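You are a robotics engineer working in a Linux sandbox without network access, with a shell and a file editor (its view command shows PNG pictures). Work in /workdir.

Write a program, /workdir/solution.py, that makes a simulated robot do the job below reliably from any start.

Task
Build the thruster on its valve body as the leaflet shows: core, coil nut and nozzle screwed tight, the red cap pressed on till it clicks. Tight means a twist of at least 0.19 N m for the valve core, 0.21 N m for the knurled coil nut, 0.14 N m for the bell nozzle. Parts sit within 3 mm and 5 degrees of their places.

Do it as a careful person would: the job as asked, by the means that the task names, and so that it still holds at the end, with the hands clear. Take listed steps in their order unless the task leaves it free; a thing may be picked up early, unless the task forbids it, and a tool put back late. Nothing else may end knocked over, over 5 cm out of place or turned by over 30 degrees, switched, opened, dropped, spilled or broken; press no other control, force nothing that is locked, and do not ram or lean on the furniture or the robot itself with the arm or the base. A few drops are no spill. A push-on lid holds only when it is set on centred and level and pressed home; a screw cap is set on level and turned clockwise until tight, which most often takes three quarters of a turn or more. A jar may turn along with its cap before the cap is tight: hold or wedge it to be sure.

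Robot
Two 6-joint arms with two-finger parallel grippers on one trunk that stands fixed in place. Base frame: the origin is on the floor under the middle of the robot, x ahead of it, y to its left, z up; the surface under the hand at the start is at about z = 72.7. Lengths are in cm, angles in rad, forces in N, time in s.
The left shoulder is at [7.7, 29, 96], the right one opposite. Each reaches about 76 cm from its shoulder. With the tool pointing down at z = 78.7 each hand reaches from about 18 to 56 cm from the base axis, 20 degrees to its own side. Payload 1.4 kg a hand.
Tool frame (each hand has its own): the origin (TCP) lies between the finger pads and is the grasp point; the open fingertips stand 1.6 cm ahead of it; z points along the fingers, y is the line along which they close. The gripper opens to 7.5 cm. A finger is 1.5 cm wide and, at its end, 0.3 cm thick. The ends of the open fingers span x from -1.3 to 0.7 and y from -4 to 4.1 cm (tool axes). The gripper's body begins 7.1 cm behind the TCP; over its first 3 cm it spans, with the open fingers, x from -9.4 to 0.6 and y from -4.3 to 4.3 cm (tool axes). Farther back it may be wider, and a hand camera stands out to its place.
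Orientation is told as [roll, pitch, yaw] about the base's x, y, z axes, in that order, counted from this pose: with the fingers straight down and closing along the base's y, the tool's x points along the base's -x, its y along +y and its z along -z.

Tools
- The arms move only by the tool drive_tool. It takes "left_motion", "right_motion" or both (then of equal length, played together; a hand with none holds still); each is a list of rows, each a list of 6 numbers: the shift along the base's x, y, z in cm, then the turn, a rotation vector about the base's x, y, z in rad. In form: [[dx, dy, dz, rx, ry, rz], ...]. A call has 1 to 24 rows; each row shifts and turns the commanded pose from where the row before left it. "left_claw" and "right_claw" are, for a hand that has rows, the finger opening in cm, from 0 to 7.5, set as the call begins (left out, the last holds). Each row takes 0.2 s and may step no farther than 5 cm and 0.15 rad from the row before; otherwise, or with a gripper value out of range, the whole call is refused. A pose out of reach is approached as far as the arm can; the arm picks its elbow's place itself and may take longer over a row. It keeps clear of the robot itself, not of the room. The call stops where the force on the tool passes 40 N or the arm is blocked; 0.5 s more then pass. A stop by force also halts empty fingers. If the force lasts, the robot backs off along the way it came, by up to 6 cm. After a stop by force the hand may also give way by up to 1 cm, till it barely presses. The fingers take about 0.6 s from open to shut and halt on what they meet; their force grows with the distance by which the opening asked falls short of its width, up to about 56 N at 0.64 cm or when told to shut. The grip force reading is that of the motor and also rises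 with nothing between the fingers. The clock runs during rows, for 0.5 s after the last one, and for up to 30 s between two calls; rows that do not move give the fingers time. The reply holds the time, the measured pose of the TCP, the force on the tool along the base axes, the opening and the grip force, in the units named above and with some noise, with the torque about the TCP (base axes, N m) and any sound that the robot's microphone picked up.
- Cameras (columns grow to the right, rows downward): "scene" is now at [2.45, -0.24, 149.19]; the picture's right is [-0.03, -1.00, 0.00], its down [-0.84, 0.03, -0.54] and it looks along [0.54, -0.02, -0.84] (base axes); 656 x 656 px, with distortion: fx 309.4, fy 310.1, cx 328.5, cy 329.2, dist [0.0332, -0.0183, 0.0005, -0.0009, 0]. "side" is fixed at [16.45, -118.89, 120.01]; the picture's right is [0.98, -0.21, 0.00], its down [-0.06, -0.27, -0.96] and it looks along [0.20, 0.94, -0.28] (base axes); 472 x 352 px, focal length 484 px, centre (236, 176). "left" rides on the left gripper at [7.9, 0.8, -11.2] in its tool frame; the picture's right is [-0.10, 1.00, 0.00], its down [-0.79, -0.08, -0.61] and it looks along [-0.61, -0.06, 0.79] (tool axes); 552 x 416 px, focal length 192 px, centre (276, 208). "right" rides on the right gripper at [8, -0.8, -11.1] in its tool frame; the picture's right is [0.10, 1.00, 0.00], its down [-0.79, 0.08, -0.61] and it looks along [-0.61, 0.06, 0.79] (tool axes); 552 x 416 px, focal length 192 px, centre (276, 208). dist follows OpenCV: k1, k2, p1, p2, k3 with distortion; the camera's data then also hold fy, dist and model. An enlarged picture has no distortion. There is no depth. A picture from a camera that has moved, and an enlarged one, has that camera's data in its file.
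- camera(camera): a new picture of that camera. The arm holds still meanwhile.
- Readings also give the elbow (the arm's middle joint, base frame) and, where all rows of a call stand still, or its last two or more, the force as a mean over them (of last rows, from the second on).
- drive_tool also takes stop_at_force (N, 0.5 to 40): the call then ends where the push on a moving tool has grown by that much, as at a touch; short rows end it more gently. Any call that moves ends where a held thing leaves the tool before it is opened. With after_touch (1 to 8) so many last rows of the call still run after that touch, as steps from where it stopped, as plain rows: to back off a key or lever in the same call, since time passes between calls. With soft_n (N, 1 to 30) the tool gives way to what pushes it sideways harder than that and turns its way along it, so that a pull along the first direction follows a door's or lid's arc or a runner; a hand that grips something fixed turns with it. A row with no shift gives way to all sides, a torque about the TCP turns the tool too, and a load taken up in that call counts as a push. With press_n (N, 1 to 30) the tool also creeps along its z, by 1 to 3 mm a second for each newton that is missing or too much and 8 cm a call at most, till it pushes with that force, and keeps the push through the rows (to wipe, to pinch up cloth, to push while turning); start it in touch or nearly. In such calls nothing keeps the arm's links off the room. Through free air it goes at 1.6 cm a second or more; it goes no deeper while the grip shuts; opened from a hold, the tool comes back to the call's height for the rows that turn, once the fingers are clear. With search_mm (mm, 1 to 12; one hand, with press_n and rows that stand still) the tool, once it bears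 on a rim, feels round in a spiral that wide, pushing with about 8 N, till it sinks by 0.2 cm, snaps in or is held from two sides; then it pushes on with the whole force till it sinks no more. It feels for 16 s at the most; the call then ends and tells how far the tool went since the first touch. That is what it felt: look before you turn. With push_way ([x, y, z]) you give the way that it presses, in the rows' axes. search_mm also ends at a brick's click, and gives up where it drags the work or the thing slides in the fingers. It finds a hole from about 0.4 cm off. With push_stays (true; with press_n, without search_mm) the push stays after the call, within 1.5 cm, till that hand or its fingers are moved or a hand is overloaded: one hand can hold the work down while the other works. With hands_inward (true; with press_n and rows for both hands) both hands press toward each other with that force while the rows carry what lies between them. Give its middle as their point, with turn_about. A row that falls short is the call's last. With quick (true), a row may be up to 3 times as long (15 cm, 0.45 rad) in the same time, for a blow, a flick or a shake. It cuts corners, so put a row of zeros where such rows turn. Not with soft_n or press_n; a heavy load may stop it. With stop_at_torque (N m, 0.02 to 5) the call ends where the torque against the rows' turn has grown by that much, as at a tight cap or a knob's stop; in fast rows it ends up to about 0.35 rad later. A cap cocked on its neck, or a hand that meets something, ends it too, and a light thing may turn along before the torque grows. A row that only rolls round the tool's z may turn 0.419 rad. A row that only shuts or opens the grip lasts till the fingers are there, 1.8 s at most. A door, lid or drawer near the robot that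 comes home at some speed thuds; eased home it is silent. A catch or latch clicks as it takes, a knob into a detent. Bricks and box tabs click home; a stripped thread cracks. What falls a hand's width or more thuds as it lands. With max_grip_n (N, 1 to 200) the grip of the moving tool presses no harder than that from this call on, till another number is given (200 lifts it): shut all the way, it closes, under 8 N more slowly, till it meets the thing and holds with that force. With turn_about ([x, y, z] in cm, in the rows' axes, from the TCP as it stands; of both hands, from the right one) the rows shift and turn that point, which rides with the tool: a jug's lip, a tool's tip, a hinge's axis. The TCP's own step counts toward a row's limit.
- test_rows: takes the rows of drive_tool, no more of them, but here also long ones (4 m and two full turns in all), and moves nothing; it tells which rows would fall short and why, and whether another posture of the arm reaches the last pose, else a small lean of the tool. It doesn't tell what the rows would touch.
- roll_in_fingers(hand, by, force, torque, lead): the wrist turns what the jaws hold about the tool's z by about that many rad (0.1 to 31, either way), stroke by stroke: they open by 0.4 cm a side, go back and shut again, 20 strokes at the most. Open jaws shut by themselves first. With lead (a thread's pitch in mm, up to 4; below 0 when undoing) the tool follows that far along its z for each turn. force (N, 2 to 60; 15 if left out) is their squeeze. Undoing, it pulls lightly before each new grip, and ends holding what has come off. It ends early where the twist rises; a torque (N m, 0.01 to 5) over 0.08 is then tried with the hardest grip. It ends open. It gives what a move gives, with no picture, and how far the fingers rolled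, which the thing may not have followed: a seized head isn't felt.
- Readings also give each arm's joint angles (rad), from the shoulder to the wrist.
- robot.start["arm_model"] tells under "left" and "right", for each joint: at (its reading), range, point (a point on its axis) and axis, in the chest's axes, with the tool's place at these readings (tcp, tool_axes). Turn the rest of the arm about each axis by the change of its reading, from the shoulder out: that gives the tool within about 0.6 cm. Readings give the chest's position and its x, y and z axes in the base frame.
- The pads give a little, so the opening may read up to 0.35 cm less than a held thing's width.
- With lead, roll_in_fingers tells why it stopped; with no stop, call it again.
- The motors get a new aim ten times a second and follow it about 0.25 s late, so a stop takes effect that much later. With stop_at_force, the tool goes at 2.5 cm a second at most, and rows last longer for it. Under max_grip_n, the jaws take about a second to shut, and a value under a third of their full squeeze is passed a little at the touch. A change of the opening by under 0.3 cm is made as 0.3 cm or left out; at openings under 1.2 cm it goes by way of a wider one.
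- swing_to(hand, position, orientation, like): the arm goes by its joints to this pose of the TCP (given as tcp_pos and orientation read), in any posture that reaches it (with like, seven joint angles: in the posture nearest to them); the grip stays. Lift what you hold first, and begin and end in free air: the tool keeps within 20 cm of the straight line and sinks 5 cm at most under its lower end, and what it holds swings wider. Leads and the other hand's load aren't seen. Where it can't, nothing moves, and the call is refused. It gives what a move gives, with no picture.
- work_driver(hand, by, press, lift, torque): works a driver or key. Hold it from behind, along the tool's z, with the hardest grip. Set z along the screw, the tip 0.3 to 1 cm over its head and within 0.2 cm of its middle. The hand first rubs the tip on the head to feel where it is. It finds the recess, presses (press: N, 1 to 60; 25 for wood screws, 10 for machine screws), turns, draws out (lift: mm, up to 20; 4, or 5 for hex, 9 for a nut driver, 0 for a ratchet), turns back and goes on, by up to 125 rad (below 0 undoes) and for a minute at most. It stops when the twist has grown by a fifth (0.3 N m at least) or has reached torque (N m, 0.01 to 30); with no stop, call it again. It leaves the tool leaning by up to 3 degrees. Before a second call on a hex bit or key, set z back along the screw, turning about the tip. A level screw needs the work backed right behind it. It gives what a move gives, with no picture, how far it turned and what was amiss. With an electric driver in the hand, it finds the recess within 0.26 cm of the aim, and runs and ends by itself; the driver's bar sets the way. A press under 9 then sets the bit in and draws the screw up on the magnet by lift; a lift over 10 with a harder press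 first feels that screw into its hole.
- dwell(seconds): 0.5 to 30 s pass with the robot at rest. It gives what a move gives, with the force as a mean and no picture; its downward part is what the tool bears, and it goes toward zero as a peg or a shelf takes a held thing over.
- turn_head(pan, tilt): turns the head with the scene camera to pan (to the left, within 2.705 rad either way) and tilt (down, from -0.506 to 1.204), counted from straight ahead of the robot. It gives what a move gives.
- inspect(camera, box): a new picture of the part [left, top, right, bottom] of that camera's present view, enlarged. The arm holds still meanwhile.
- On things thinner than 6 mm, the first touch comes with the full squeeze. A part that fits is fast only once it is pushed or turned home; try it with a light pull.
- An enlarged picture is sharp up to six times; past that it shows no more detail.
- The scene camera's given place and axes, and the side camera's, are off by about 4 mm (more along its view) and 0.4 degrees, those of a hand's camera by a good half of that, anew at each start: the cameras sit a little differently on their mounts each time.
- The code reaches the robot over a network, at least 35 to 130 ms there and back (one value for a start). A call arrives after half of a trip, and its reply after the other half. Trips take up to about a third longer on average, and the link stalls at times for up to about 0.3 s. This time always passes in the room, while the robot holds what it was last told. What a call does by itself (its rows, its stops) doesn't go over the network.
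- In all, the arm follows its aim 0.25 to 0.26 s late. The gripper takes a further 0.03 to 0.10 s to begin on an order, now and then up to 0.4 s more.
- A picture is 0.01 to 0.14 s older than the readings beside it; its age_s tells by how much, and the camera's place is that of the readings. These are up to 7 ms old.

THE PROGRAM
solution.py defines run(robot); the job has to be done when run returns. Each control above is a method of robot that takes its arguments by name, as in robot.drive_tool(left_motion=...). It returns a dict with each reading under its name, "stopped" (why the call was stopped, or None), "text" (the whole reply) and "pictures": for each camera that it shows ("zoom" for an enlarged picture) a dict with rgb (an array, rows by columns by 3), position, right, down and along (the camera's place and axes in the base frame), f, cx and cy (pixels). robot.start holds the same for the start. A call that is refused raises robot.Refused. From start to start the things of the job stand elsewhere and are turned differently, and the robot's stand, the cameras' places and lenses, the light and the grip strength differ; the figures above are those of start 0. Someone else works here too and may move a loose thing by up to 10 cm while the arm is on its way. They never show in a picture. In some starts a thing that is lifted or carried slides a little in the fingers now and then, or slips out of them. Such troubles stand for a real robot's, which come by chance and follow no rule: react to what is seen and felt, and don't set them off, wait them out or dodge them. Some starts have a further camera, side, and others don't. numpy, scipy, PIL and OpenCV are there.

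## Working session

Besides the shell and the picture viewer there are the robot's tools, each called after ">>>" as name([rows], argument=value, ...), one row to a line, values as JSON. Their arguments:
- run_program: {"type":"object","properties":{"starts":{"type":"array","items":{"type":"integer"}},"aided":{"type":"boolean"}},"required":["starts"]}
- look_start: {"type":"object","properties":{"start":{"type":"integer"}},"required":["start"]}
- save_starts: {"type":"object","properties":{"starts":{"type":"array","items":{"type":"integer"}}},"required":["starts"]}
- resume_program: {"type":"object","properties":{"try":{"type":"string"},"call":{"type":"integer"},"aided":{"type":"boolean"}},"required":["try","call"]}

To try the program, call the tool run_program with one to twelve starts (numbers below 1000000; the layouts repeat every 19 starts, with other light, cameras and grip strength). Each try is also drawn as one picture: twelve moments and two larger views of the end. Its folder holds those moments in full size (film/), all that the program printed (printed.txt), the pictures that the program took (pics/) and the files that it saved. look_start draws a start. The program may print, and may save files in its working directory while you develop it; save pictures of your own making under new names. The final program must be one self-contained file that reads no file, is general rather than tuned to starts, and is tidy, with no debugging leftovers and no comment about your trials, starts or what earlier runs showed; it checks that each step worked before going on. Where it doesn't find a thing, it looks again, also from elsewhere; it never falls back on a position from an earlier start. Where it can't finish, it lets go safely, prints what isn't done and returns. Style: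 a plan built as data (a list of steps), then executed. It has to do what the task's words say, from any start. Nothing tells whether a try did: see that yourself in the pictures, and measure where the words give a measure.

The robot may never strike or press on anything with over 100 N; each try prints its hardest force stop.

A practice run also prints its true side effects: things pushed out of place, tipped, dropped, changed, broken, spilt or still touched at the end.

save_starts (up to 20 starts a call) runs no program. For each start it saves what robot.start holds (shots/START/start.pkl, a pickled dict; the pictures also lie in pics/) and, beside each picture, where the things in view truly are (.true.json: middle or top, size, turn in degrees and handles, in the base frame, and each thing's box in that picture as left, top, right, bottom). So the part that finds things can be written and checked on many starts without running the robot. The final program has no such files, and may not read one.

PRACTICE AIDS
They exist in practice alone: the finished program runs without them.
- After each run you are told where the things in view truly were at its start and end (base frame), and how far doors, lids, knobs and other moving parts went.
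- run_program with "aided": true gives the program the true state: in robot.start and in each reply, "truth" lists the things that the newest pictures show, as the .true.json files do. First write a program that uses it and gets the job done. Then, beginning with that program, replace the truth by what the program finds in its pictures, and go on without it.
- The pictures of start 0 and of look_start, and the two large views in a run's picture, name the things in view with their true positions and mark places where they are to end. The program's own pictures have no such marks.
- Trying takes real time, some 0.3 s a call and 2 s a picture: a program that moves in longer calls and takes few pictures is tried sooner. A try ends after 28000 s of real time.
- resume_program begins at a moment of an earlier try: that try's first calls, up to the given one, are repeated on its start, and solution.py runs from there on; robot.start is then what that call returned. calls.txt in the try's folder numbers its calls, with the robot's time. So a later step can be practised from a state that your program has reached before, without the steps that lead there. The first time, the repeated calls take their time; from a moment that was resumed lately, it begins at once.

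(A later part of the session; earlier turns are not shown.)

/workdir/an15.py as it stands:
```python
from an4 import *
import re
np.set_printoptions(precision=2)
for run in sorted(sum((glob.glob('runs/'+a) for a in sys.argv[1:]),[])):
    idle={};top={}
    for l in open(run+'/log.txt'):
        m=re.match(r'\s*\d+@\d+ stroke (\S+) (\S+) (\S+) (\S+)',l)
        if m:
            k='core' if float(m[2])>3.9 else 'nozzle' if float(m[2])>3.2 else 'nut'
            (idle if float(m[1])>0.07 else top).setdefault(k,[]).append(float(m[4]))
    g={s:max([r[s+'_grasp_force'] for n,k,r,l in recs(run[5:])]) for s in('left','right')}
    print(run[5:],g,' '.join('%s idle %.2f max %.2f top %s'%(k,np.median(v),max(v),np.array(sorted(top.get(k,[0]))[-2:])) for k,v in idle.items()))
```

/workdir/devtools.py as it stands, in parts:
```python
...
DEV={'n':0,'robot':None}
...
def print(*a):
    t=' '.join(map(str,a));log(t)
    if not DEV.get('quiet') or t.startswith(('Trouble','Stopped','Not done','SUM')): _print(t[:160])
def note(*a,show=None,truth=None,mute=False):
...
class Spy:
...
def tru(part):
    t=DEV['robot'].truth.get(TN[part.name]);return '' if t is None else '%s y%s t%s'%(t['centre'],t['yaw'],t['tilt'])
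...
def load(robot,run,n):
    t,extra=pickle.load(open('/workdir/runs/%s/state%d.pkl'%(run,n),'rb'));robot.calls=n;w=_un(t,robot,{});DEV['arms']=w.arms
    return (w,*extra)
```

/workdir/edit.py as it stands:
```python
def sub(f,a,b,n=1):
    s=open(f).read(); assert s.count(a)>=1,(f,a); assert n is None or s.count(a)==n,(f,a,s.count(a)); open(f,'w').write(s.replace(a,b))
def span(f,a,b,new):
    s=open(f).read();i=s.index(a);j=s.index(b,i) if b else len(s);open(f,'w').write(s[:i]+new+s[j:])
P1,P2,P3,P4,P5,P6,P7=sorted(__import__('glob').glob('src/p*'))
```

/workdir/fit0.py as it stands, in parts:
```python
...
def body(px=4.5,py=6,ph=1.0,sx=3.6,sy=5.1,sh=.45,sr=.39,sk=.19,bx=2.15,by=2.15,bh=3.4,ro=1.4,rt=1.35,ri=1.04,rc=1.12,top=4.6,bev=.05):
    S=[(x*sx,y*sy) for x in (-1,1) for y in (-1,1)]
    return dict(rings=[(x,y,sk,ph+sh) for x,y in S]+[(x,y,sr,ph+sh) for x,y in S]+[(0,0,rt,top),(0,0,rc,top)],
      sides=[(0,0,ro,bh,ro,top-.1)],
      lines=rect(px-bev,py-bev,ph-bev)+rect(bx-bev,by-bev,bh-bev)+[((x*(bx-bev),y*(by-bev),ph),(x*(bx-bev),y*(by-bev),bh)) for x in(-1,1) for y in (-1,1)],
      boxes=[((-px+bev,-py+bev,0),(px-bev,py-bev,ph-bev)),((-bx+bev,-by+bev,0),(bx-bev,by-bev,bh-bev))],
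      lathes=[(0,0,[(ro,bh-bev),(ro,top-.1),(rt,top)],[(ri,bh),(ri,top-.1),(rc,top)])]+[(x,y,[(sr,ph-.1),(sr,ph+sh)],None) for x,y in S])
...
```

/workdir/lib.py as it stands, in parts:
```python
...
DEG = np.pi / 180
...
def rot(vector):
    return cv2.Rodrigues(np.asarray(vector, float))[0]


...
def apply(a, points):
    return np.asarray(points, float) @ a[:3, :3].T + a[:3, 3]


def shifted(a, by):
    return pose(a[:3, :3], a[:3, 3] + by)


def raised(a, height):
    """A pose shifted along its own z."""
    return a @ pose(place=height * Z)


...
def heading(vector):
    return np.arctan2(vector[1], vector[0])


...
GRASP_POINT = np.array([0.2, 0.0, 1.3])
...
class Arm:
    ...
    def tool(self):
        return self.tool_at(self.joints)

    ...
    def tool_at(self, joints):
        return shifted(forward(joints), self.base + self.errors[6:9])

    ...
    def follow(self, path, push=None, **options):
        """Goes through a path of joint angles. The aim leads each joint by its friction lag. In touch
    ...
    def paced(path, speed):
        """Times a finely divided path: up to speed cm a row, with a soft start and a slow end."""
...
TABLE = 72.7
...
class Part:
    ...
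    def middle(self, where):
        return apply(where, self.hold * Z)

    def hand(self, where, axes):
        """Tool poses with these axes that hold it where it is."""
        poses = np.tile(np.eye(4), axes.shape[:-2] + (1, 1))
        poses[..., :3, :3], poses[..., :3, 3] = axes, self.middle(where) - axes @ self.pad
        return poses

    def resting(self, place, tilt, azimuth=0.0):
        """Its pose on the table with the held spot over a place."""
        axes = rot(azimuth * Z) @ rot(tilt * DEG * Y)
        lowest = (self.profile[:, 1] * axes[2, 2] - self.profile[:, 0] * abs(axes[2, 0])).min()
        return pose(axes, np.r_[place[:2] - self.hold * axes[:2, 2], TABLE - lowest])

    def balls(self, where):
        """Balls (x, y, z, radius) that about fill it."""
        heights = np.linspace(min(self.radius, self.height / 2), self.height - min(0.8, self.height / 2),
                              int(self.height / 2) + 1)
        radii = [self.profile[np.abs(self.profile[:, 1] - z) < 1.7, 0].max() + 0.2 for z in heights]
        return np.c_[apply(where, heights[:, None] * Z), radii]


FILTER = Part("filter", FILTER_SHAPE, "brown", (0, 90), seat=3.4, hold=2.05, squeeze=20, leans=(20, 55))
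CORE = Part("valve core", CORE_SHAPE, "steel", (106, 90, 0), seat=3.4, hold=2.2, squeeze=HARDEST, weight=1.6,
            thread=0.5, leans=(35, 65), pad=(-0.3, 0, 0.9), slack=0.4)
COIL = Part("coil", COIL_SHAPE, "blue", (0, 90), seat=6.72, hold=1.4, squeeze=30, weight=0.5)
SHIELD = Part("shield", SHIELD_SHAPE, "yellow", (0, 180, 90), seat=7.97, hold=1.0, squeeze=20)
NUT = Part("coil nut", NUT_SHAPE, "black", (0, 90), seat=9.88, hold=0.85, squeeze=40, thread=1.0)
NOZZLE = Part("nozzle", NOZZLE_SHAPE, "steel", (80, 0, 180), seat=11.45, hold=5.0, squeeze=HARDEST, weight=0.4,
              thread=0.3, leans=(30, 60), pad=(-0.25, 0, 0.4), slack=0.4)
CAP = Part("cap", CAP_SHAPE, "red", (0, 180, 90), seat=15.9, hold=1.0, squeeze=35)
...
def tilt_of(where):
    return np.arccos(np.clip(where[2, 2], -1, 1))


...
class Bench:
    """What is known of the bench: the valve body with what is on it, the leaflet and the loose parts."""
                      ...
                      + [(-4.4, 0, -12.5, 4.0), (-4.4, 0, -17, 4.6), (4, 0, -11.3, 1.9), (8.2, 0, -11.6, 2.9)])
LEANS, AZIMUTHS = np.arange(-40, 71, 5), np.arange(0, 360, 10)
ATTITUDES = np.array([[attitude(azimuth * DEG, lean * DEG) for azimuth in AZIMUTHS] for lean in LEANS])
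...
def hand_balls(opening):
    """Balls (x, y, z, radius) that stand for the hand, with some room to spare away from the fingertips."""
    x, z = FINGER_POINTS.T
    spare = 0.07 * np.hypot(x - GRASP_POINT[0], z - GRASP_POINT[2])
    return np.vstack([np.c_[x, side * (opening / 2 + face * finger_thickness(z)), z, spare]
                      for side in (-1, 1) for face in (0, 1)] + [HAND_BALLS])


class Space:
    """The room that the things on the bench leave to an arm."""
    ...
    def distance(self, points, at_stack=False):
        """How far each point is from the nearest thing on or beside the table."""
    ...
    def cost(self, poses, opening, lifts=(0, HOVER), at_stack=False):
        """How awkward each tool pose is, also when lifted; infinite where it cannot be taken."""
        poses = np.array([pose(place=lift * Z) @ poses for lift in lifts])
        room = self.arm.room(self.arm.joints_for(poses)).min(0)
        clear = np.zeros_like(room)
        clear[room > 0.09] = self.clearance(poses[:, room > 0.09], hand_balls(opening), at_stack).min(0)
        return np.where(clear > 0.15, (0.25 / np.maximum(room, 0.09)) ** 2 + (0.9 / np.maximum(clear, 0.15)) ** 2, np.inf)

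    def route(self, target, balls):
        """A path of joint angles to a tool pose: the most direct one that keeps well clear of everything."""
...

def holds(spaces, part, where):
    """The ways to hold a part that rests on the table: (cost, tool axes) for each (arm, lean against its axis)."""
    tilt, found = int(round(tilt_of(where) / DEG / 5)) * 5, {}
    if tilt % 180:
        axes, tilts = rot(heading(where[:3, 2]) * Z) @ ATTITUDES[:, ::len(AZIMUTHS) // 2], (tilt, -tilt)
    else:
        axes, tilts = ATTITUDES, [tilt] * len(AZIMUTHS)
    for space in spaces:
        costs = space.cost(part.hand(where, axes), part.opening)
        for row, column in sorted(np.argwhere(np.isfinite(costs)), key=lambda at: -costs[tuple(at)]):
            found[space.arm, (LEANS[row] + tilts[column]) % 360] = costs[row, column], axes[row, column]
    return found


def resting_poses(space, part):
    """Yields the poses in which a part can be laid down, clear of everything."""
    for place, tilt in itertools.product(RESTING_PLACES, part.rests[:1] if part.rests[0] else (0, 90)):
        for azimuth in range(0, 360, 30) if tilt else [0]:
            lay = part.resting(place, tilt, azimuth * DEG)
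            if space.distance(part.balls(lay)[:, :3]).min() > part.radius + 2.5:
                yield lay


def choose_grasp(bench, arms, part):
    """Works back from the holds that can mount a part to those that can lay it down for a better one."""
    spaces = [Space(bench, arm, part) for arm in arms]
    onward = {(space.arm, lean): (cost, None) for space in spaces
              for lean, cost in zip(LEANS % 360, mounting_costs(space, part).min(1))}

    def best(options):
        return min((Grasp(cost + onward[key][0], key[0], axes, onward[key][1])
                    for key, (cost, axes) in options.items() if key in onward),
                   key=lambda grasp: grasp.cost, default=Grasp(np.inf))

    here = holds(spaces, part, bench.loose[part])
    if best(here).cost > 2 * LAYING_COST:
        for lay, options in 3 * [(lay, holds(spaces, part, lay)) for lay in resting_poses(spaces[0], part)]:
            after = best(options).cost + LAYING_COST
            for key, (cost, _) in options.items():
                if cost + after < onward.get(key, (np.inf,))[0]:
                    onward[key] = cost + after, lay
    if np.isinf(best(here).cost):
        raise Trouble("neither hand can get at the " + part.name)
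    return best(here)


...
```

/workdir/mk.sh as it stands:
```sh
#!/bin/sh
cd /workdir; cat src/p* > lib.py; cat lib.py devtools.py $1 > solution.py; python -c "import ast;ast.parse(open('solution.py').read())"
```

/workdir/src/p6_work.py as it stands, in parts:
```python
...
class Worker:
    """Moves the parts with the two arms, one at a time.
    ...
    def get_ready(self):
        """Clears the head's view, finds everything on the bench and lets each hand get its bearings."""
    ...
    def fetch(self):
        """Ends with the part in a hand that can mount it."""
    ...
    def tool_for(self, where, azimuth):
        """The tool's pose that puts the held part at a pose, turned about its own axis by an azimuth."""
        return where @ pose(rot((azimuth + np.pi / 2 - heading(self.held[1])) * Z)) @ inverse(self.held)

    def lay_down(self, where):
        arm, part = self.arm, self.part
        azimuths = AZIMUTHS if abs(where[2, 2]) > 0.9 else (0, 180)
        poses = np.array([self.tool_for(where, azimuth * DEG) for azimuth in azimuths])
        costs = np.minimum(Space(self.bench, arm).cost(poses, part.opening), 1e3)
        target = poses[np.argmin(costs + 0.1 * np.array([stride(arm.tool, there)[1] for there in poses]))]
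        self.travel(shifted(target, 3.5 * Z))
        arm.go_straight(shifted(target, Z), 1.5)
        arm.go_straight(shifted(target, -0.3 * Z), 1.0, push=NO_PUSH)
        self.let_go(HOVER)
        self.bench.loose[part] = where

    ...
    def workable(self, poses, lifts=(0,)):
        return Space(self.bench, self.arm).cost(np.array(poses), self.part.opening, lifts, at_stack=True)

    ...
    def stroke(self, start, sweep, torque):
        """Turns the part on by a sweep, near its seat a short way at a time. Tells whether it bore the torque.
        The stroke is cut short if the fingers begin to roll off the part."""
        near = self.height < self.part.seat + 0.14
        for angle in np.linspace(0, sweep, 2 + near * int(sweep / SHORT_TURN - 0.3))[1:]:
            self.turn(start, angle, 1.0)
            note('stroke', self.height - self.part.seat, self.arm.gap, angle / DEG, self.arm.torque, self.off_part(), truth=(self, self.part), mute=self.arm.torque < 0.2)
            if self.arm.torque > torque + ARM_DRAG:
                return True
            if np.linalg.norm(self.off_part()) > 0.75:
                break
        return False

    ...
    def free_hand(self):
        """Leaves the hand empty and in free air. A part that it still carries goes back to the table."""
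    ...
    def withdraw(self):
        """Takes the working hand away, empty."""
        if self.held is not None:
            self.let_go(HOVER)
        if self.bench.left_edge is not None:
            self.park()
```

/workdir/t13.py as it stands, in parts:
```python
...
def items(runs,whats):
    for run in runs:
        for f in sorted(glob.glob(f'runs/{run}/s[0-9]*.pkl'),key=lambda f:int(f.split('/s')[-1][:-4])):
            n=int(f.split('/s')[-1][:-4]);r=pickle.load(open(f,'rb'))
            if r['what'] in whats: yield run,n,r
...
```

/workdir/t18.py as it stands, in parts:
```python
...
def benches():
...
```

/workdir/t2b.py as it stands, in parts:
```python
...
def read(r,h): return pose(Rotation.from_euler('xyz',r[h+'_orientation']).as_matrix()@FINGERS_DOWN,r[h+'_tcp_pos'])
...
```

```bash
cd /workdir && export OMP_NUM_THREADS=1 OPENBLAS_NUM_THREADS=1 && python an15.py '034*' | cut -c1-200; for s in 44 46; do echo == $s; grep -B7 -A12 Trouble runs/034_start$s/log.txt | cut -c1-170; done; grep -h -E "SOUND|STOP" runs/034*/log.txt
```

```text
034_start39 {'left': 53.4, 'right': 53.8} core idle 0.08 max 0.13 top [0.34 0.49] nut idle 0.07 max 0.11 top [0.66 0.71] nozzle idle 0.07 max 0.12 top [0.29 0.89]
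034_start40 {'left': 57.7, 'right': 57.7} core idle 0.08 max 0.12 top [0.79 0.80] nut idle 0.06 max 0.10 top [0.46 0.74] nozzle idle 0.07 max 0.12 top [0.37 0.92]
034_start43 {'left': 52.9, 'right': 52.5} core idle 0.08 max 0.11 top [0.38 0.53] nut idle 0.07 max 0.09 top [0.44 0.64] nozzle idle 0.07 max 0.10 top [0.79 0.88]
034_start44 {'left': 53.8, 'right': 54.6} core idle 0.08 max 0.08 top [0.34 0.59] nut idle 0.06 max 0.11 top [0.52 0.53] nozzle idle 0.07 max 0.84 top [0]
034_start45 {'left': 57.8, 'right': 57.3} core idle 0.08 max 0.13 top [0.75 0.79] nut idle 0.07 max 0.09 top [0.44 0.58] nozzle idle 0.07 max 0.10 top [0.71 0.74]
034_start46 {'left': 56.8, 'right': 56.6} core idle 0.09 max 0.12 top [0.48 0.96] nut idle 0.06 max 0.09 top [0.48 0.62] nozzle idle 0.07 max 0.10 top [0.44 0.60]
034_start47 {'left': 57.7, 'right': 57.0} core idle 0.08 max 0.11 top [0.46 0.95] nut idle 0.07 max 0.10 top [0.54 0.60] nozzle idle 0.05 max 0.08 top [0.41 0.44]
034_start57 {'left': 33.3, 'right': 56.9} core idle 0.08 max 0.40 top [0.95] nut idle 0.07 max 0.13 top [0.49 0.72] nozzle idle 0.08 max 0.10 top [0.90 1.03]
== 44
STATE 537
541@956 survey [0.79]
541@956 grasp cap left 1.62 
544@963 hover 0.71 [-0.23 -0.42 -0.19] <163>
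  546@966 down [0.17 0.08 0.05]
  548@968 at part [-0.12 -0.03 -0.03]
   STOP 550 stopped in row 4 (left hand): the held thing left the tool; the commanded pose is now the measured one
Trouble: the cap is not in the hand
556@983 survey [0.77]
556@983 grasp cap left 1.00 
559@991 hover 0.73 [-0.09 -0.28 -0.41] <164>
  561@994 down [0.33 -0.01 0.21]
  563@996 at part [0.06 -0.03 -0.02]
566@999 hold 4.39 [0.67 0.67 0.67] [0.10 -0.01 1.22] 0.82 <165>
STATE 566
566@999 offer 320.00 0.15
568@1003 hold 4.39 [0.64 0.64 0.64] [0.12 0.00 1.17] 0.13 <166>
569@1003 stack 0.66 [0.16 0.16 -0.14 -0.02 0.06 0.22] <167>
573@1006 stack 0.66 [0.20 -0.10 0.08 -0.17 -0.50 -0.17] <168>
575@1009 settled [-0.03 -0.00 17.46]
== 46
68@94 grasp valve core right 10.70 via
70@102 hover 0.59 [-0.02 0.05 -0.23] <28>
  72@105 down [-0.10 -0.09 -0.07]
  74@107 at part [-0.14 -0.07 0.02]
77@110 hold 4.14 [0.49 0.52 0.55] [-0.33 0.00 0.80] 0.86 <29>
   SOUND 78 thud
   STOP 78 stopped in row 8 (right hand): the held thing left the tool; the commanded pose is now the measured one
Trouble: the arm was stopped on its way: stopped in row 8 (right hand): the held thing left the tool; the commanded pose is now the measured one
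83@122 survey [0.84 0.71 0.87 0.88 0.61 0.69]
83@122 grasp valve core left 4.50 
85@128 hover 0.68 [-0.28 -0.11 0.31] <30>
  87@131 down [-0.04 0.09 -0.00]
  87@131 at part [0.04 -0.09 0.00]
90@134 hold 4.08 [0.71 0.72 0.72] [-0.05 -0.00 0.73] 0.28 <31>
STATE 90
90@134 offer 320.00 10.29
93@141 hold 4.08 [0.71 0.71 0.71] [-0.06 -0.00 0.75] 0.13 <32>
94@141 stack 0.56 [0.03 0.00 -0.00 -0.45 0.01 0.03] <33>
98@145 stack 0.57 [0.04 -0.05 -0.02 -0.04 -0.46 0.03] <34>
101@148 settled [-0.08 -0.03 6.32]
   SOUND 560 snap
   SOUND 600 snap
   SOUND 634 snap
   STOP 550 stopped in row 4 (left hand): the held thing left the tool; the commanded pose is now the measured one
   SOUND 584 snap
   SOUND 591 snap
   SOUND 78 thud
   STOP 78 stopped in row 8 (right hand): the held thing left the tool; the commanded pose is now the measured one
   SOUND 579 snap
   SOUND 597 snap
   SOUND 570 snap
```

View /workdir/runs/034_start46/film.png

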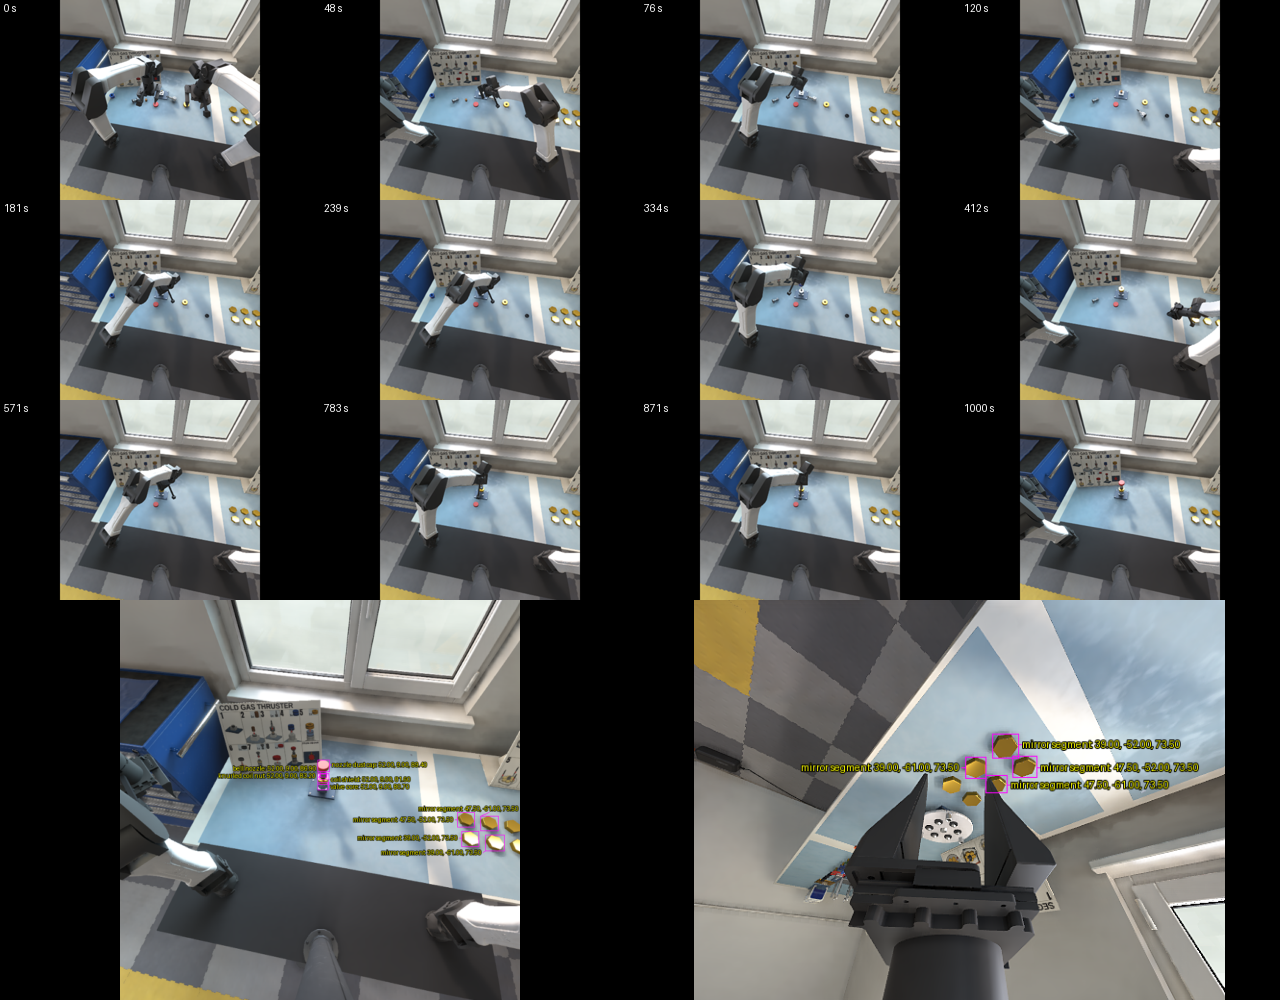

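```bash
cd /workdir && cat an15.py; awk '/DONE coil nut/{f=1} /DONE nozzle/{print; f=0} f' runs/034_start44/log.txt | grep -E "stroke|mounted|DONE" | tail -22 | cut -c1-150; echo; awk '/DONE filter/{f=1} /DONE valve/{print; f=0} f' runs/034_start57/log.txt | grep -E "stroke|mounted|DONE" | tail -14 | cut -c1-150
```

```text
from an4 import *
import re
np.set_printoptions(precision=2)
for run in sorted(sum((glob.glob('runs/'+a) for a in sys.argv[1:]),[])):
    idle={};top={}
    for l in open(run+'/log.txt'):
        m=re.match(r'\s*\d+@\d+ stroke (\S+) (\S+) (\S+) (\S+)',l)
        if m:
            k='core' if float(m[2])>3.9 else 'nozzle' if float(m[2])>3.2 else 'nut'
            (idle if float(m[1])>0.07 else top).setdefault(k,[]).append(float(m[4]))
    g={s:max([r[s+'_grasp_force'] for n,k,r,l in recs(run[5:])]) for s in('left','right')}
    print(run[5:],g,' '.join('%s idle %.2f max %.2f top %s'%(k,np.median(v),max(v),np.array(sorted(top.get(k,[0]))[-2:])) for k,v in idle.items()))
  479@822 mounted [0.75 0.75] [0.05 -0.04 0.41] <144>
  481@829 stroke 0.41 3.69 134.00 0.08 [-0.01 -0.06 -0.17]
  485@838 mounted [0.76 0.76] [0.05 -0.05 0.37] <146>
  487@844 stroke 0.37 3.60 134.00 0.06 [0.28 -0.33 -0.01]
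  491@852 mounted [0.79 0.79] [0.04 -0.05 0.32] <148>
  493@859 stroke 0.32 3.69 134.00 0.06 [0.32 -0.43 -0.17]
  497@868 mounted [0.77 0.77] [0.05 -0.05 0.27] <150>
  499@874 stroke 0.27 3.58 134.00 0.07 [0.40 -0.40 0.11]
  503@882 mounted [0.77 0.77] [0.05 -0.03 0.21] <152>
  505@889 stroke 0.21 3.69 134.00 0.06 [0.29 -0.37 -0.17]
  509@898 mounted [0.78 0.78] [0.05 -0.06 0.19] <154>
  511@904 stroke 0.19 3.58 134.00 0.07 [0.34 -0.44 -0.24]
  515@912 mounted [0.77 0.78] [0.05 -0.06 0.14] <156>
  517@919 stroke 0.14 3.69 134.00 0.04 [0.29 -0.40 -0.07]
  521@928 mounted [0.78 0.78] [0.05 -0.06 0.10] <158>
  523@931 stroke 0.10 3.59 19.14 0.13 [0.14 -0.01 -0.02]
525@933 stroke 0.10 3.59 38.29 0.28 [0.18 -0.07 -0.05] T [47.0, -6.0, 86.9] y165.0 t0
527@936 stroke 0.10 3.69 57.43 0.82 [0.39 -0.00 -0.09] T [47.0, -6.0, 86.9] y158.0 t0
  530@940 mounted [0.78 0.78] [0.05 -0.05 0.08] <160>
533@944 stroke 0.08 3.60 19.14 0.84 [0.08 0.33 -0.11] T [47.0, -6.0, 86.9] y158.0 t0
536@947 mounted [0.69 0.69] [0.02 -0.02 0.04] <162>
537@947 DONE nozzle T [47.0, -6.0, 86.9] y159.0 t0

  156@252 stroke 0.11 4.15 41.33 0.12 [-0.09 -0.08 -0.06]
  157@254 stroke 0.11 4.15 62.00 0.06 [-0.13 -0.07 -0.04]
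  158@255 stroke 0.11 4.15 82.67 0.06 [-0.22 -0.04 -0.24]
  159@257 stroke 0.11 4.15 103.33 0.06 [-0.22 0.03 -0.24]
  160@259 stroke 0.11 4.15 124.00 0.05 [-0.13 0.11 -0.23]
  164@267 mounted [0.49 0.46] [0.07 0.07 0.12] <54>
  166@270 stroke 0.12 4.15 20.67 0.09 [-0.09 -0.08 -0.05]
  167@272 stroke 0.12 4.15 41.33 0.10 [-0.13 -0.06 -0.09]
  168@274 stroke 0.12 4.15 62.00 0.12 [-0.21 -0.05 -0.09]
170@276 stroke 0.12 4.15 82.67 0.40 [-0.30 0.01 -0.25] T [57.0, -6.0, 80.7] y-176.0 t0
  173@282 mounted [0.55 0.54] [0.02 0.13 0.03] <56>
176@286 stroke 0.03 4.12 20.67 0.95 [-0.09 -0.21 0.00] T [57.0, -6.0, 80.7] y179.0 t0
179@289 mounted [0.58 0.58] [0.00 -0.02 -0.06] <58>
180@289 DONE valve core T [57.0, -6.0, 80.7] y179.0 t0
```

```bash
cd /workdir && cat t19.py; cat e15.py | head -40; ls runs/003_start* | head -20; python - <<'EOF'
import glob,json
import numpy as np
for f in sorted(glob.glob('/workdir/runs/00[34]_start*/truth.json'),key=lambda f:int(f.split('start')[1].split('/')[0]))[:1]:
    print(f);print(open(f).read()[:1500])
EOF
```

```text
from t18 import *
ORDER=[FILTER,CORE,COIL,SHIELD,NUT,NOZZLE,CAP]
rng=np.random.default_rng(0)
for name,w in benches():
    b=w.bench;s=name[5:];t=time.time()
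    for p in ORDER:
        keep=b.loose[p]
        variants=[keep]+([p.resting(p.middle(keep),106,heading(keep[:3,2]))] if p is CORE else [])
        if len(sys.argv)>1: variants=[p.resting(p.middle(keep),tl,rng.uniform(0,6.3)) for tl in p.rests[1:]]
        for v in variants:
            b.loose[p]=v;s+=' |%s%.0f'%(p.name[-4:],tilt_of(v)/DEG)
            try:
                for k in range(4):
                    g=choose_grasp(b,w.arms,p)
                    s+=f' {g.arm.side[0]}{g.cost:.1f}/{np.degrees(np.arctan2(-g.axes[2,0],-g.axes[2,2])):.0f}'
                    if g.lay is None:break
                    s+=">%.0f"%(tilt_of(g.lay)/DEG);b.loose[p]=g.lay
            except Trouble as e: s+=' FAIL'
        b.loose.pop(p,None);b.mounted[p]=p.seat
    print(s,f'{time.time()-t:.0f}s')
DEV['quiet']=True
def run(robot):
    robot=Spy(robot);w=Worker(robot);DEV['arms']=w.arms
    w.get_ready();w.part=part=CORE
    def lay(self,where,tip,gentle,down):
        arm=self.arm
        poses=np.array([self.tool_for(where,a*DEG) for a in (0,180)])
        target=poses[np.argmin([stride(arm.tool,t)[1] for t in poses])]
        axis=np.cross(where[:3,2],Z)
        target=turned(target,unit(axis)*tip*DEG,apply(where,0.3*Z)-2.14*Z)
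        arm.go_straight(shifted(target,Z),1.5)
        arm.go_straight(shifted(target,-down*Z),1.0,push=NO_PUSH)
        arm.look(apply(where,part.shape.hull()),2);before=tru(part);z=(arm.tool@self.held)
        if gentle:
            arm.grip(0.0,3);arm.follow([arm.goal]*2,NO_PUSH);arm.grip(part.width+0.2,3)
        self.let_go(HOVER)
        arm.look(apply(where,part.shape.hull()),3)
        print('SUM',tip,gentle,down,'est tilt %.0f z %.2f'%(tilt_of(z)/DEG,part.middle(z)[2]),before,'->',tru(part))
        self.bench.loose[part]=where
    try:
        w.find();g=choose_grasp(w.bench,w.arms,part);w.arm=g.arm
        w.pick_up(g.axes)
        if g.lay is not None: w.lay_down(g.lay)
        else: w.lay_down(w.source)
        for v in [(0,0,.1),(4,0,.1),(0,1,.1),(4,1,.1),(2,0,.4),(2,1,.4)]*2:
            w.find();where=w.bench.loose[part]
            c,l,axes,w.arm=min(((c+abs(l-(85 if v[0]%4==0 else 120))/20,l,a,arm) for arm in w.arms for c,l,a in holds(Space(w.bench,arm,part),part,where)),key=lambda t:t[0])
            try:
                w.pick_up(axes)
                lay(w,part.resting(part.middle(where),90,heading(where[:3,2])),*v)
            except Trouble as t: print('Trouble',t);w.free_hand()
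    except (Trouble,robot.Refused) as t: print('Stopped:',t)
    w.withdraw()
runs/003_start0:
calls.txt
film
film.png
pics
printed.txt
solution.py
truth.json

runs/003_start1:
calls.txt
film
film.png
pics
printed.txt
solution.py
truth.json

runs/003_start10:
calls.txt
/workdir/runs/003_start0/truth.json
[{"name": "sintered gas filter", "centre": [41.8, -2.9, 74.0], "size": [2.0, 2.0, 2.6], "yaw": -90.0, "tilt": 0, "foot_top_z": [72.7, 75.3]}, {"name": "solenoid coil", "centre": [44.2, 27.9, 74.1], "size": [4.0, 4.0, 2.8], "yaw": -119.0, "tilt": 0, "foot_top_z": [72.7, 75.5]}, {"name": "coil shield", "centre": [49.2, -34.7, 73.6], "size": [4.8, 4.8, 1.9], "yaw": 83.0, "tilt": 0, "foot_top_z": [72.7, 74.6]}, {"name": "valve core", "centre": [56.0, -26.0, 74.8], "size": [4.2, 4.2, 9.1], "yaw": 23.0, "tilt": 90, "foot_top_z": [72.7, 76.9]}, {"name": "knurled coil nut", "centre": [48.3, 0.0, 73.4], "size": [3.0, 3.0, 1.4], "yaw": 86.0, "tilt": 0, "foot_top_z": [72.7, 74.1]}, {"name": "bell nozzle", "centre": [43.6, -15.6, 74.3], "size": [3.8, 3.8, 5.5], "yaw": 139.0, "tilt": 80, "foot_top_z": [71.3, 77.2]}, {"name": "nozzle dust cap", "centre": [54.2, 26.4, 73.5], "size": [4.6, 4.6, 1.6], "yaw": 47.0, "tilt": 0, "foot_top_z": [72.7, 74.3]}, {"name": "mirror segment", "centre": [44.0, -67.0, 73.5], "size": [5.0, 5.8, 1.6], "yaw": -96.0, "tilt": 0, "foot_top_z": [72.7, 74.3]}]
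```

```bash
cd /workdir && export OMP_NUM_THREADS=1 OPENBLAS_NUM_THREADS=1 && sed -i 's/near = self.height < self.part.seat + 0.14/near = self.height < self.part.seat + 0.17/' src/p6_work.py && ./mk.sh e14.py && cat t18.py | head -30; python - <<'EOF'
import glob,json
import numpy as np
np.set_printoptions(precision=0,suppress=True,linewidth=200)
D={}
for f in sorted(glob.glob('/workdir/runs/00[34]_start*/truth.json'),key=lambda f:int(f.split('start')[1].split('/')[0])):
    T=json.load(open(f));P=[]
    for t in T:
        D.setdefault(t['name'],[]).append(t['centre'][:2])
        if t['name'] not in('mirror segment','leaflet'):P.append(t['centre'][:2])
    P=np.array(P);d=np.linalg.norm(P[:,None]-P,axis=2)+99*np.eye(len(P));print(f.split('/')[3],len(P),round(d.min(),1),end='; ')
print()
for k,v in D.items():
    v=np.array(v);print(k,len(v),v.min(0),v.max(0))
    if k not in('mirror segment',):print('   ',' '.join('%.0f,%.0f'%tuple(x) for x in v))
EOF
```

```text
from dv import *
import glob,json,lib
lib.note=lambda *a,**k:None
np.set_printoptions(suppress=True,precision=1,linewidth=250)
start=pickle.load(open(sorted(glob.glob('shots/*/start.pkl'))[0],'rb'))
class R0: start=start
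def benches():
  import os
  for f in sorted(glob.glob('runs/*/survey.pkl')):
    scene,shots,truth=pickle.load(open(f,'rb'));it=iter(shots)
    class R:
        start={'pictures':{'scene':scene}}
        def inspect(s,**k): return {'pictures':{'zoom':next(it)}}
    b=Bench(R());c=f.replace('survey','bench')
    if os.path.exists(c): b.body,b.leaflet,b.left_edge,L=pickle.load(open(c,'rb'));b.loose={p:L[p.name] for p in PARTS if p.name in L}
    else: b.find_fixtures();b.survey();pickle.dump((b.body,b.leaflet,b.left_edge,{p.name:w for p,w in b.loose.items()}),open(c,'wb'))
    w=Worker(R0);w.bench=b
    yield f[9:16],w
if __name__=='__main__':
  for name,w in benches():
    b=w.bench;b.loose.pop(FILTER);b.mounted[FILTER]=3.4;s=name+str(b.body[:2,3].round())
    for hold in (2.1,2.7):
      part=replace(CORE,hold=hold);s+=' || '
      for lean in (55,60,65,70):
        best=[]
        for arm in w.arms:
            sp=Space(b,arm,CORE);poses=part.hand(raised(b.body,3.9),ATTITUDES[list(LEANS).index(lean)])
            c=sp.cost(poses,part.opening,(0,3),at_stack=True);c6=np.max([np.roll(c,k) for k in range(3)],axis=0)
            best.append('%4.1f'%min(c6.min(),99))
        s+=f' {lean}:'+'/'.join(best)
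003_start0 7 7.1; 003_start1 7 11.4; 003_start2 7 6.5; 003_start3 7 9.3; 003_start4 7 9.9; 003_start5 7 13.4; 003_start6 7 10.7; 003_start7 7 7.1; 003_start8 7 9.0; 003_start9 7 10.3; 003_start10 7 7.9; 003_start11 7 10.4; 004_start12 7 11.3; 004_start13 7 9.5; 004_start14 7 11.1; 004_start15 7 8.7; 004_start16 7 7.9; 004_start17 7 5.6; 004_start18 7 8.7; 
sintered gas filter 19 [ 25. -14.] [62. 40.]
    42,-3 29,-5 41,-9 56,39 47,14 25,13 32,24 40,25 44,21 62,28 38,4 54,-8 43,-14 52,-12 52,-8 48,40 35,10 41,11 48,-12
solenoid coil 19 [29.  4.] [56. 52.]
    44,28 54,12 37,30 43,30 54,22 54,25 47,6 29,39 42,52 31,42 37,36 40,19 54,40 46,15 40,16 56,28 41,4 48,38 41,12
coil shield 19 [ 26. -35.] [58.  8.]
    49,-35 58,-22 34,-15 52,-16 45,-20 54,-30 32,-14 40,-6 45,-14 46,0 26,-4 50,-35 45,-3 34,8 38,-27 45,-4 48,-30 46,-20 26,-21
valve core 19 [ 23. -29.] [64. 14.]
    56,-26 41,-17 26,-29 32,-26 40,3 41,-18 23,-25 34,12 49,-0 59,-16 42,14 43,-15 56,-7 64,-14 33,4 42,11 29,-7 60,-28 37,4
knurled coil nut 19 [ 24. -31.] [62. 19.]
    48,0 50,-31 28,4 47,3 58,-28 30,0 43,-16 62,-13 38,-31 46,-16 54,-2 43,9 52,-30 45,-18 24,13 51,19 39,-31 40,6 38,-8
bell nozzle 19 [ 24. -16.] [53. 48.]
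    44,-16 53,31 30,10 52,-5 52,47 48,-7 24,11 47,-6 42,30 35,33 52,25 42,41 38,48 40,-2 40,-10 33,-1 53,15 30,8 51,15
nozzle dust cap 19 [ 34. -16.] [54. 48.]
    54,26 43,11 53,34 53,26 54,31 43,46 42,23 47,16 41,12 52,23 44,33 51,20 34,25 45,26 35,25 53,48 46,-16 40,25 36,26
mirror segment 54 [ 34. -76.] [ 48. -52.]
```

```bash
cd /workdir && export OMP_NUM_THREADS=1 OPENBLAS_NUM_THREADS=1 && cat > t21.py <<'EOF'
from t18 import *
from multiprocessing import Pool
ORDER=[FILTER,CORE,COIL,SHIELD,NUT,NOZZLE,CAP]
BOX={FILTER:(22,66,-20,45),COIL:(25,62,-5,56),SHIELD:(23,62,-40,12),CORE:(21,66,-34,20),NUT:(22,65,-36,24),NOZZLE:(22,58,-20,52),CAP:(28,60,-20,52)}
W=list(benches())
def one(seed):
    rng=np.random.default_rng(seed);name,w=W[seed%len(W)];b=w.bench;b.loose={};b.mounted={};out=[]
    for p in ORDER:
        while True:
            x0,x1,y0,y1=BOX[p];wh=p.resting(np.array([rng.uniform(x0,x1),rng.uniform(y0,y1)]),90 if p is CORE else p.rests[0],rng.uniform(0,6.3))
            bl=p.balls(wh)
            if (Space(b,w.arms[0]).distance(bl[:,:3])-bl[:,3]).min()>1.5: b.loose[p]=wh;break
    for p in ORDER:
        v=b.loose[p];n=0
        try:
            for k in range(4):
                g=choose_grasp(b,w.arms,p)
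                if g.lay is None:break
                n+=1;b.loose[p]=g.lay
        except Trouble: n=-1
        b.loose.pop(p);bl=p.balls(v);gap=(Space(b,w.arms[0]).distance(bl[:,:3])-bl[:,3]).min()
        out.append((p.name,n,p.middle(v)[:2],heading(v[:3,2])/DEG,gap,b.body[:2,3]));b.mounted[p]=p.seat
    return out
if __name__=='__main__':
    with Pool(4) as p: R=sum(p.map(one,range(int(sys.argv[1]))),[])
    for p in ORDER:
        r=[x for x in R if x[0]==p.name];print(p.name,'fail',sum(x[1]<0 for x in r),'lays',np.bincount([x[1] for x in r if x[1]>=0]))
    for x in sorted(R,key=lambda x:x[0]):
        if x[1]<0: print(x[0],x[2],'%.0f gap %.1f'%(x[3],x[4]),x[5])
EOF
time python t21.py 120
```

```text
filter fail 0 lays [120]
valve core fail 8 lays [48 64]
coil fail 1 lays [117   2]
shield fail 0 lays [120]
coil nut fail 0 lays [119   1]
nozzle fail 3 lays [58 59]
cap fail 0 lays [120]
coil [58.9 39.5] 0 gap 2.1 [46.6 -6.4]
nozzle [44.4 51.2] 78 gap 1.8 [52.1  3.8]
nozzle [56.1 46.4] -42 gap 4.8 [47.9  3.9]
nozzle [57.8 44.2] -41 gap 3.0 [47.9  3.9]
valve core [ 63.7 -17.2] 153 gap 2.6 [51.5 -6. ]
valve core [ 64.6 -25.2] -51 gap 10.1 [57.1  9.4]
valve core [57.5 -6.4] -79 gap 2.1 [52.2  3.9]
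valve core [21.3 -4.3] -10 gap 2.4 [47.9  3.9]
valve core [ 60.8 -21.7] -95 gap 3.8 [57.1  9.4]
valve core [21.9 -4.8] -35 gap 3.0 [56.4  9.4]
valve core [ 64.7 -10.2] -84 gap 4.0 [57.7  8.9]
valve core [64.7 -0.8] -155 gap 3.2 [56.4  9.4]
real	0m45.675s
user	1m29.324s
sys	0m0.279s
```

```bash
cd /workdir && export OMP_NUM_THREADS=1 OPENBLAS_NUM_THREADS=1 && cat > /tmp/ed.py <<'EOF'
from edit import *
span(P5,'def holds(spaces, part, where):','def resting_poses','''def holds(spaces, part, where):
    """The ways to hold a part that rests on the table: (cost, tool axes) for each (arm, lean against its axis).
    If it lies on its side, the hand leans along it, and for more reach may be rolled round it a little."""
    tilt, found = int(round(tilt_of(where) / DEG / 5)) * 5, {}
    if tilt % 180:
        level = rot(heading(where[:3, 2]) * Z) @ ATTITUDES[:, ::len(AZIMUTHS) // 2]
        axes = np.hstack([rot(roll * DEG * where[:3, 2]) @ level for roll in ROLLS])
        tilts, extra = np.tile((tilt, -tilt), len(ROLLS)), np.repeat(0.5 * np.abs(ROLLS), 2)
    else:
        axes, tilts, extra = ATTITUDES, [tilt] * len(AZIMUTHS), 0.0
    for space in spaces:
        costs = space.cost(part.hand(where, axes), part.opening) + extra
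        for row, column in sorted(np.argwhere(np.isfinite(costs)), key=lambda at: -costs[tuple(at)]):
            found[space.arm, (LEANS[row] + tilts[column]) % 360] = costs[row, column], axes[row, column]
    return found


''')
sub(P5,"LEANS, AZIMUTHS = np.arange(-40, 71, 5), np.arange(0, 360, 10)","LEANS, AZIMUTHS, ROLLS = np.arange(-40, 71, 5), np.arange(0, 360, 10), np.arange(-20, 21, 10)")
EOF
PYTHONPATH=. python /tmp/ed.py && ./mk.sh e14.py && time python t21.py 120; python t19.py
```

```text
filter fail 0 lays [120]
valve core fail 3 lays [59 58]
coil fail 1 lays [117   2]
shield fail 0 lays [120]
coil nut fail 0 lays [119   1]
nozzle fail 0 lays [62 58]
cap fail 0 lays [120]
coil [58.9 39.5] 0 gap 2.1 [46.6 -6.4]
valve core [21.3 -4.3] -10 gap 2.4 [47.9  3.9]
valve core [ 64.7 -10.2] -84 gap 4.0 [57.7  8.9]
valve core [64.7 -0.8] -155 gap 3.2 [56.4  9.4]
19 |lter0 r0.4/40 |core90 r10.6/35>106 l3.9/-40 |core106 r10.5/30>106 l3.9/-40 |coil1 l0.9/45 |ield1 r0.9/40 | nut0 r1.1/40 |zzle80 r7.9/-0>80 r0.9/-30 |cap1 l1.9/50 6s
20 |lter0 r0.4/40 |core90 r1.2/-35 |core106 r4.0/-40 |coil1 l0.6/40 |ield0 r0.9/40 | nut0 r1.1/40 |zzle79 l4.1/-35 |cap2 r1.0/40 0s
21 |lter0 l0.3/40 |core91 r10.5/-10>106 r3.9/-40 |core106 r10.5/-5>106 r3.9/-40 |coil1 l0.6/40 |ield1 l0.9/40 | nut0 l1.1/40 |zzle80 l7.9/-0>80 l0.8/-30 |cap1 l0.9/40 4s
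22 |lter0 l0.4/40 |core89 r1.4/-35 |core106 r8.8/-40 |coil1 l0.6/40 |ield1 l1.5/45 | nut0 l1.1/40 |zzle80 r8.1/45>80 l0.9/-30 |cap0 l1.0/40 2s
23 |lter0 l0.4/40 |core91 l1.4/-35 |core106 l4.1/-40 |coil0 l0.5/40 |ield0 l1.2/45 | nut0 r2.5/50 |zzle79 l8.3/-0>80 l0.9/-30 |cap1 l1.0/40 2s
24 |lter0 r0.4/40 |core91 r1.2/-35 |core106 r3.9/-40 |coil1 l0.5/40 |ield0 r1.0/40 | nut0 l1.1/40 |zzle80 r8.1/45>80 l0.9/-30 |cap1 l1.0/40 2s
25 |lter0 r0.5/40 |core91 r10.7/-20>106 r4.1/-40 |core106 r10.9/-20>106 r4.1/-40 |coil0 r0.5/40 |ield1 l0.9/40 | nut0 r1.1/40 |zzle79 l0.9/-30 |cap1 l1.0/40 2s
26 |lter0 l0.4/40 |core89 l3.4/-25 |core106 l10.5/-0>106 l4.0/-40 |coil0 l0.7/40 |ield0 l0.8/40 | nut0 r1.2/45 |zzle81 r8.1/45>80 l0.9/-30 |cap1 l0.9/40 4s
27 |lter0 l0.4/40 |core90 r10.7/25>106 r3.9/-40 |core106 r10.8/20>106 r3.9/-40 |coil1 l0.5/40 |ield1 l0.9/40 | nut0 r1.3/45 |zzle80 l7.9/-0>80 l0.8/-30 |cap1 l0.9/40 4s
28 |lter0 l0.4/40 |core91 r10.7/35>106 l3.9/-40 |core106 r10.6/45>106 l3.9/-40 |coil1 l0.8/40 |ield0 l0.9/40 | nut0 l1.2/45 |zzle80 l7.9/-0>80 l0.9/-30 |cap2 l1.0/40 5s
real	1m55.944s
user	3m47.406s
sys	0m0.250s
```

```bash
cd /workdir && export OMP_NUM_THREADS=1 OPENBLAS_NUM_THREADS=1 && cat > /tmp/ed.py <<'EOF'
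from edit import *
span(P5,'def holds(spaces, part, where):','def resting_poses','''def holds(spaces, part, where, rolls=(0,)):
    """The ways to hold a part that rests on the table: (cost, tool axes) for each (arm, lean against its axis).
    If it lies on its side, the hand leans along it, and for more reach may be rolled round it."""
    tilt, found = int(round(tilt_of(where) / DEG / 5)) * 5, {}
    if tilt % 180:
        level = rot(heading(where[:3, 2]) * Z) @ ATTITUDES[:, ::len(AZIMUTHS) // 2]
        axes, tilts = np.hstack([rot(roll * DEG * where[:3, 2]) @ level for roll in rolls]), (tilt, -tilt) * len(rolls)
    else:
        axes, tilts = ATTITUDES, [tilt] * len(AZIMUTHS)
    for space in spaces:
        costs = space.cost(part.hand(where, axes), part.opening)
        for row, column in sorted(np.argwhere(np.isfinite(costs)), key=lambda at: -costs[tuple(at)]):
            found[space.arm, (LEANS[row] + tilts[column]) % 360] = costs[row, column], axes[row, column]
    return found


''')
sub(P5,"here = holds(spaces, part, bench.loose[part])","here = holds(spaces, part, bench.loose[part], ROLLS)")
sub(P5,'''        return np.where(clear > 0.15, (0.25 / np.maximum(room, 0.09)) ** 2 + (0.9 / np.maximum(clear, 0.15)) ** 2, np.inf)
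''','''        flaws = 0.25 / np.maximum(room, 0.09), 0.9 / np.maximum(clear, 0.15), 12 * poses[0, ..., 2, 1]
        return np.where(clear > 0.15, np.square(flaws).sum(0), np.inf)
''')
sub(P5,'''"""How awkward each tool pose is, also when lifted; infinite where it cannot be taken."""''','''"""How awkward each tool pose is, also when lifted: near a joint's limit, near a thing,
        or with the fingers not closing level. It is infinite where the pose cannot be taken."""''')
sub(P6,"else (0, 180)\n","else np.r_[ROLLS, ROLLS + 180]\n")
EOF
PYTHONPATH=. python /tmp/ed.py && cat > e16.py <<'EOF'
DEV['quiet']=True
class Dropped(Trouble): pass
def run(robot):
    robot=Spy(robot);w=Worker(robot);DEV['arms']=w.arms
    DEV['ctx']=lambda:dict(part=w.part and w.part.name,mounted={},body=w.bench.body,truth=dict(robot.truth),stack=w.stack,held=w.held,height=w.height)
    rng=np.random.default_rng(int(abs(robot.start['left_tcp_pos'][0]*1000)))
    w.get_ready()
    survey=Bench.survey
    def spy_survey(self):
        before={p.name:x for p,x in self.loose.items()};shots=[];pic=self.eye.picture
        def keep(*a):
            p=pic(*a);shots.append(dict(png=cv2.imencode('.png',p.rgb)[1],f=p.focal,c=p.centre,pose=p.pose));return p
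        self.eye.picture=keep
        try: survey(self)
        finally: del self.eye.picture
        pickle.dump(dict(shots=shots,before=before,truth=dict(robot.truth),body=self.body,leaflet=self.leaflet,part=w.part.name),open('survey%d.pkl'%robot.calls,'wb'))
        p=w.part;x=self.loose.get(p)
        note('SEEN',p.name,'none' if x is None else '%s t%.0f'%(apply(x,p.height/2*Z).round(1),tilt_of(x)/DEG),self.scores[p].quality,'T',tru(p))
    Bench.survey=spy_survey
    def drop():
        arm,part=w.arm,w.part
        costs=w.workable([w.tool_for(raised(w.bench.body,part.perch),a*DEG) for a in AZIMUTHS],(0,2))
        target=w.tool_for(shifted(w.bench.body,(part.perch+4)*Z),AZIMUTHS[costs.argmin()]*DEG)
        path=arm.paced(Space(w.bench,arm).route(target,np.vstack([hand_balls(arm.gap),part.balls(w.held)])),4.0)
        far=[i for i,j in enumerate(path) if np.linalg.norm(apply(arm.tool_at(j),GRASP_POINT)[:2]-w.bench.body[:2,3])>8]
        k=max(int(rng.uniform(.2,1)*(far[-1] if far else 1)),1)
        arm.follow(path[:k]);x=arm.tool@w.held
        note('DROP',part.name,part.middle(x)-TABLE*Z,tilt_of(x)/DEG)
        arm.claw=part.opening;arm.follow(path[k:k+2]);w.free_hand()
    for part in [FILTER,CORE,COIL,SHIELD,NUT,NOZZLE,CAP]*3+[FILTER,COIL,SHIELD,NUT,CAP]:
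        w.part,w.height=part,None
        for k in range(3):
            try:
                w.fetch();note('HELD',part.name,tilt_of(w.arm.tool@w.held)/DEG,'T',tru(part));drop();break
            except Trouble as t: print('trouble',t);w.free_hand()
            except robot.Refused as t: print('Stopped',t);break
        if robot.time>1250: break
    w.withdraw()
EOF
./mk.sh e16.py; time python t21.py 40 | head -8
```

```text
filter fail 0 lays [40]
valve core fail 0 lays [18 22]
coil fail 1 lays [38  1]
shield fail 0 lays [40]
coil nut fail 0 lays [40]
nozzle fail 0 lays [19 21]
cap fail 0 lays [40]
coil [58.9 39.5] 0 gap 2.1 [46.6 -6.4]
real	0m16.679s
user	0m31.912s
sys	0m0.206s
```

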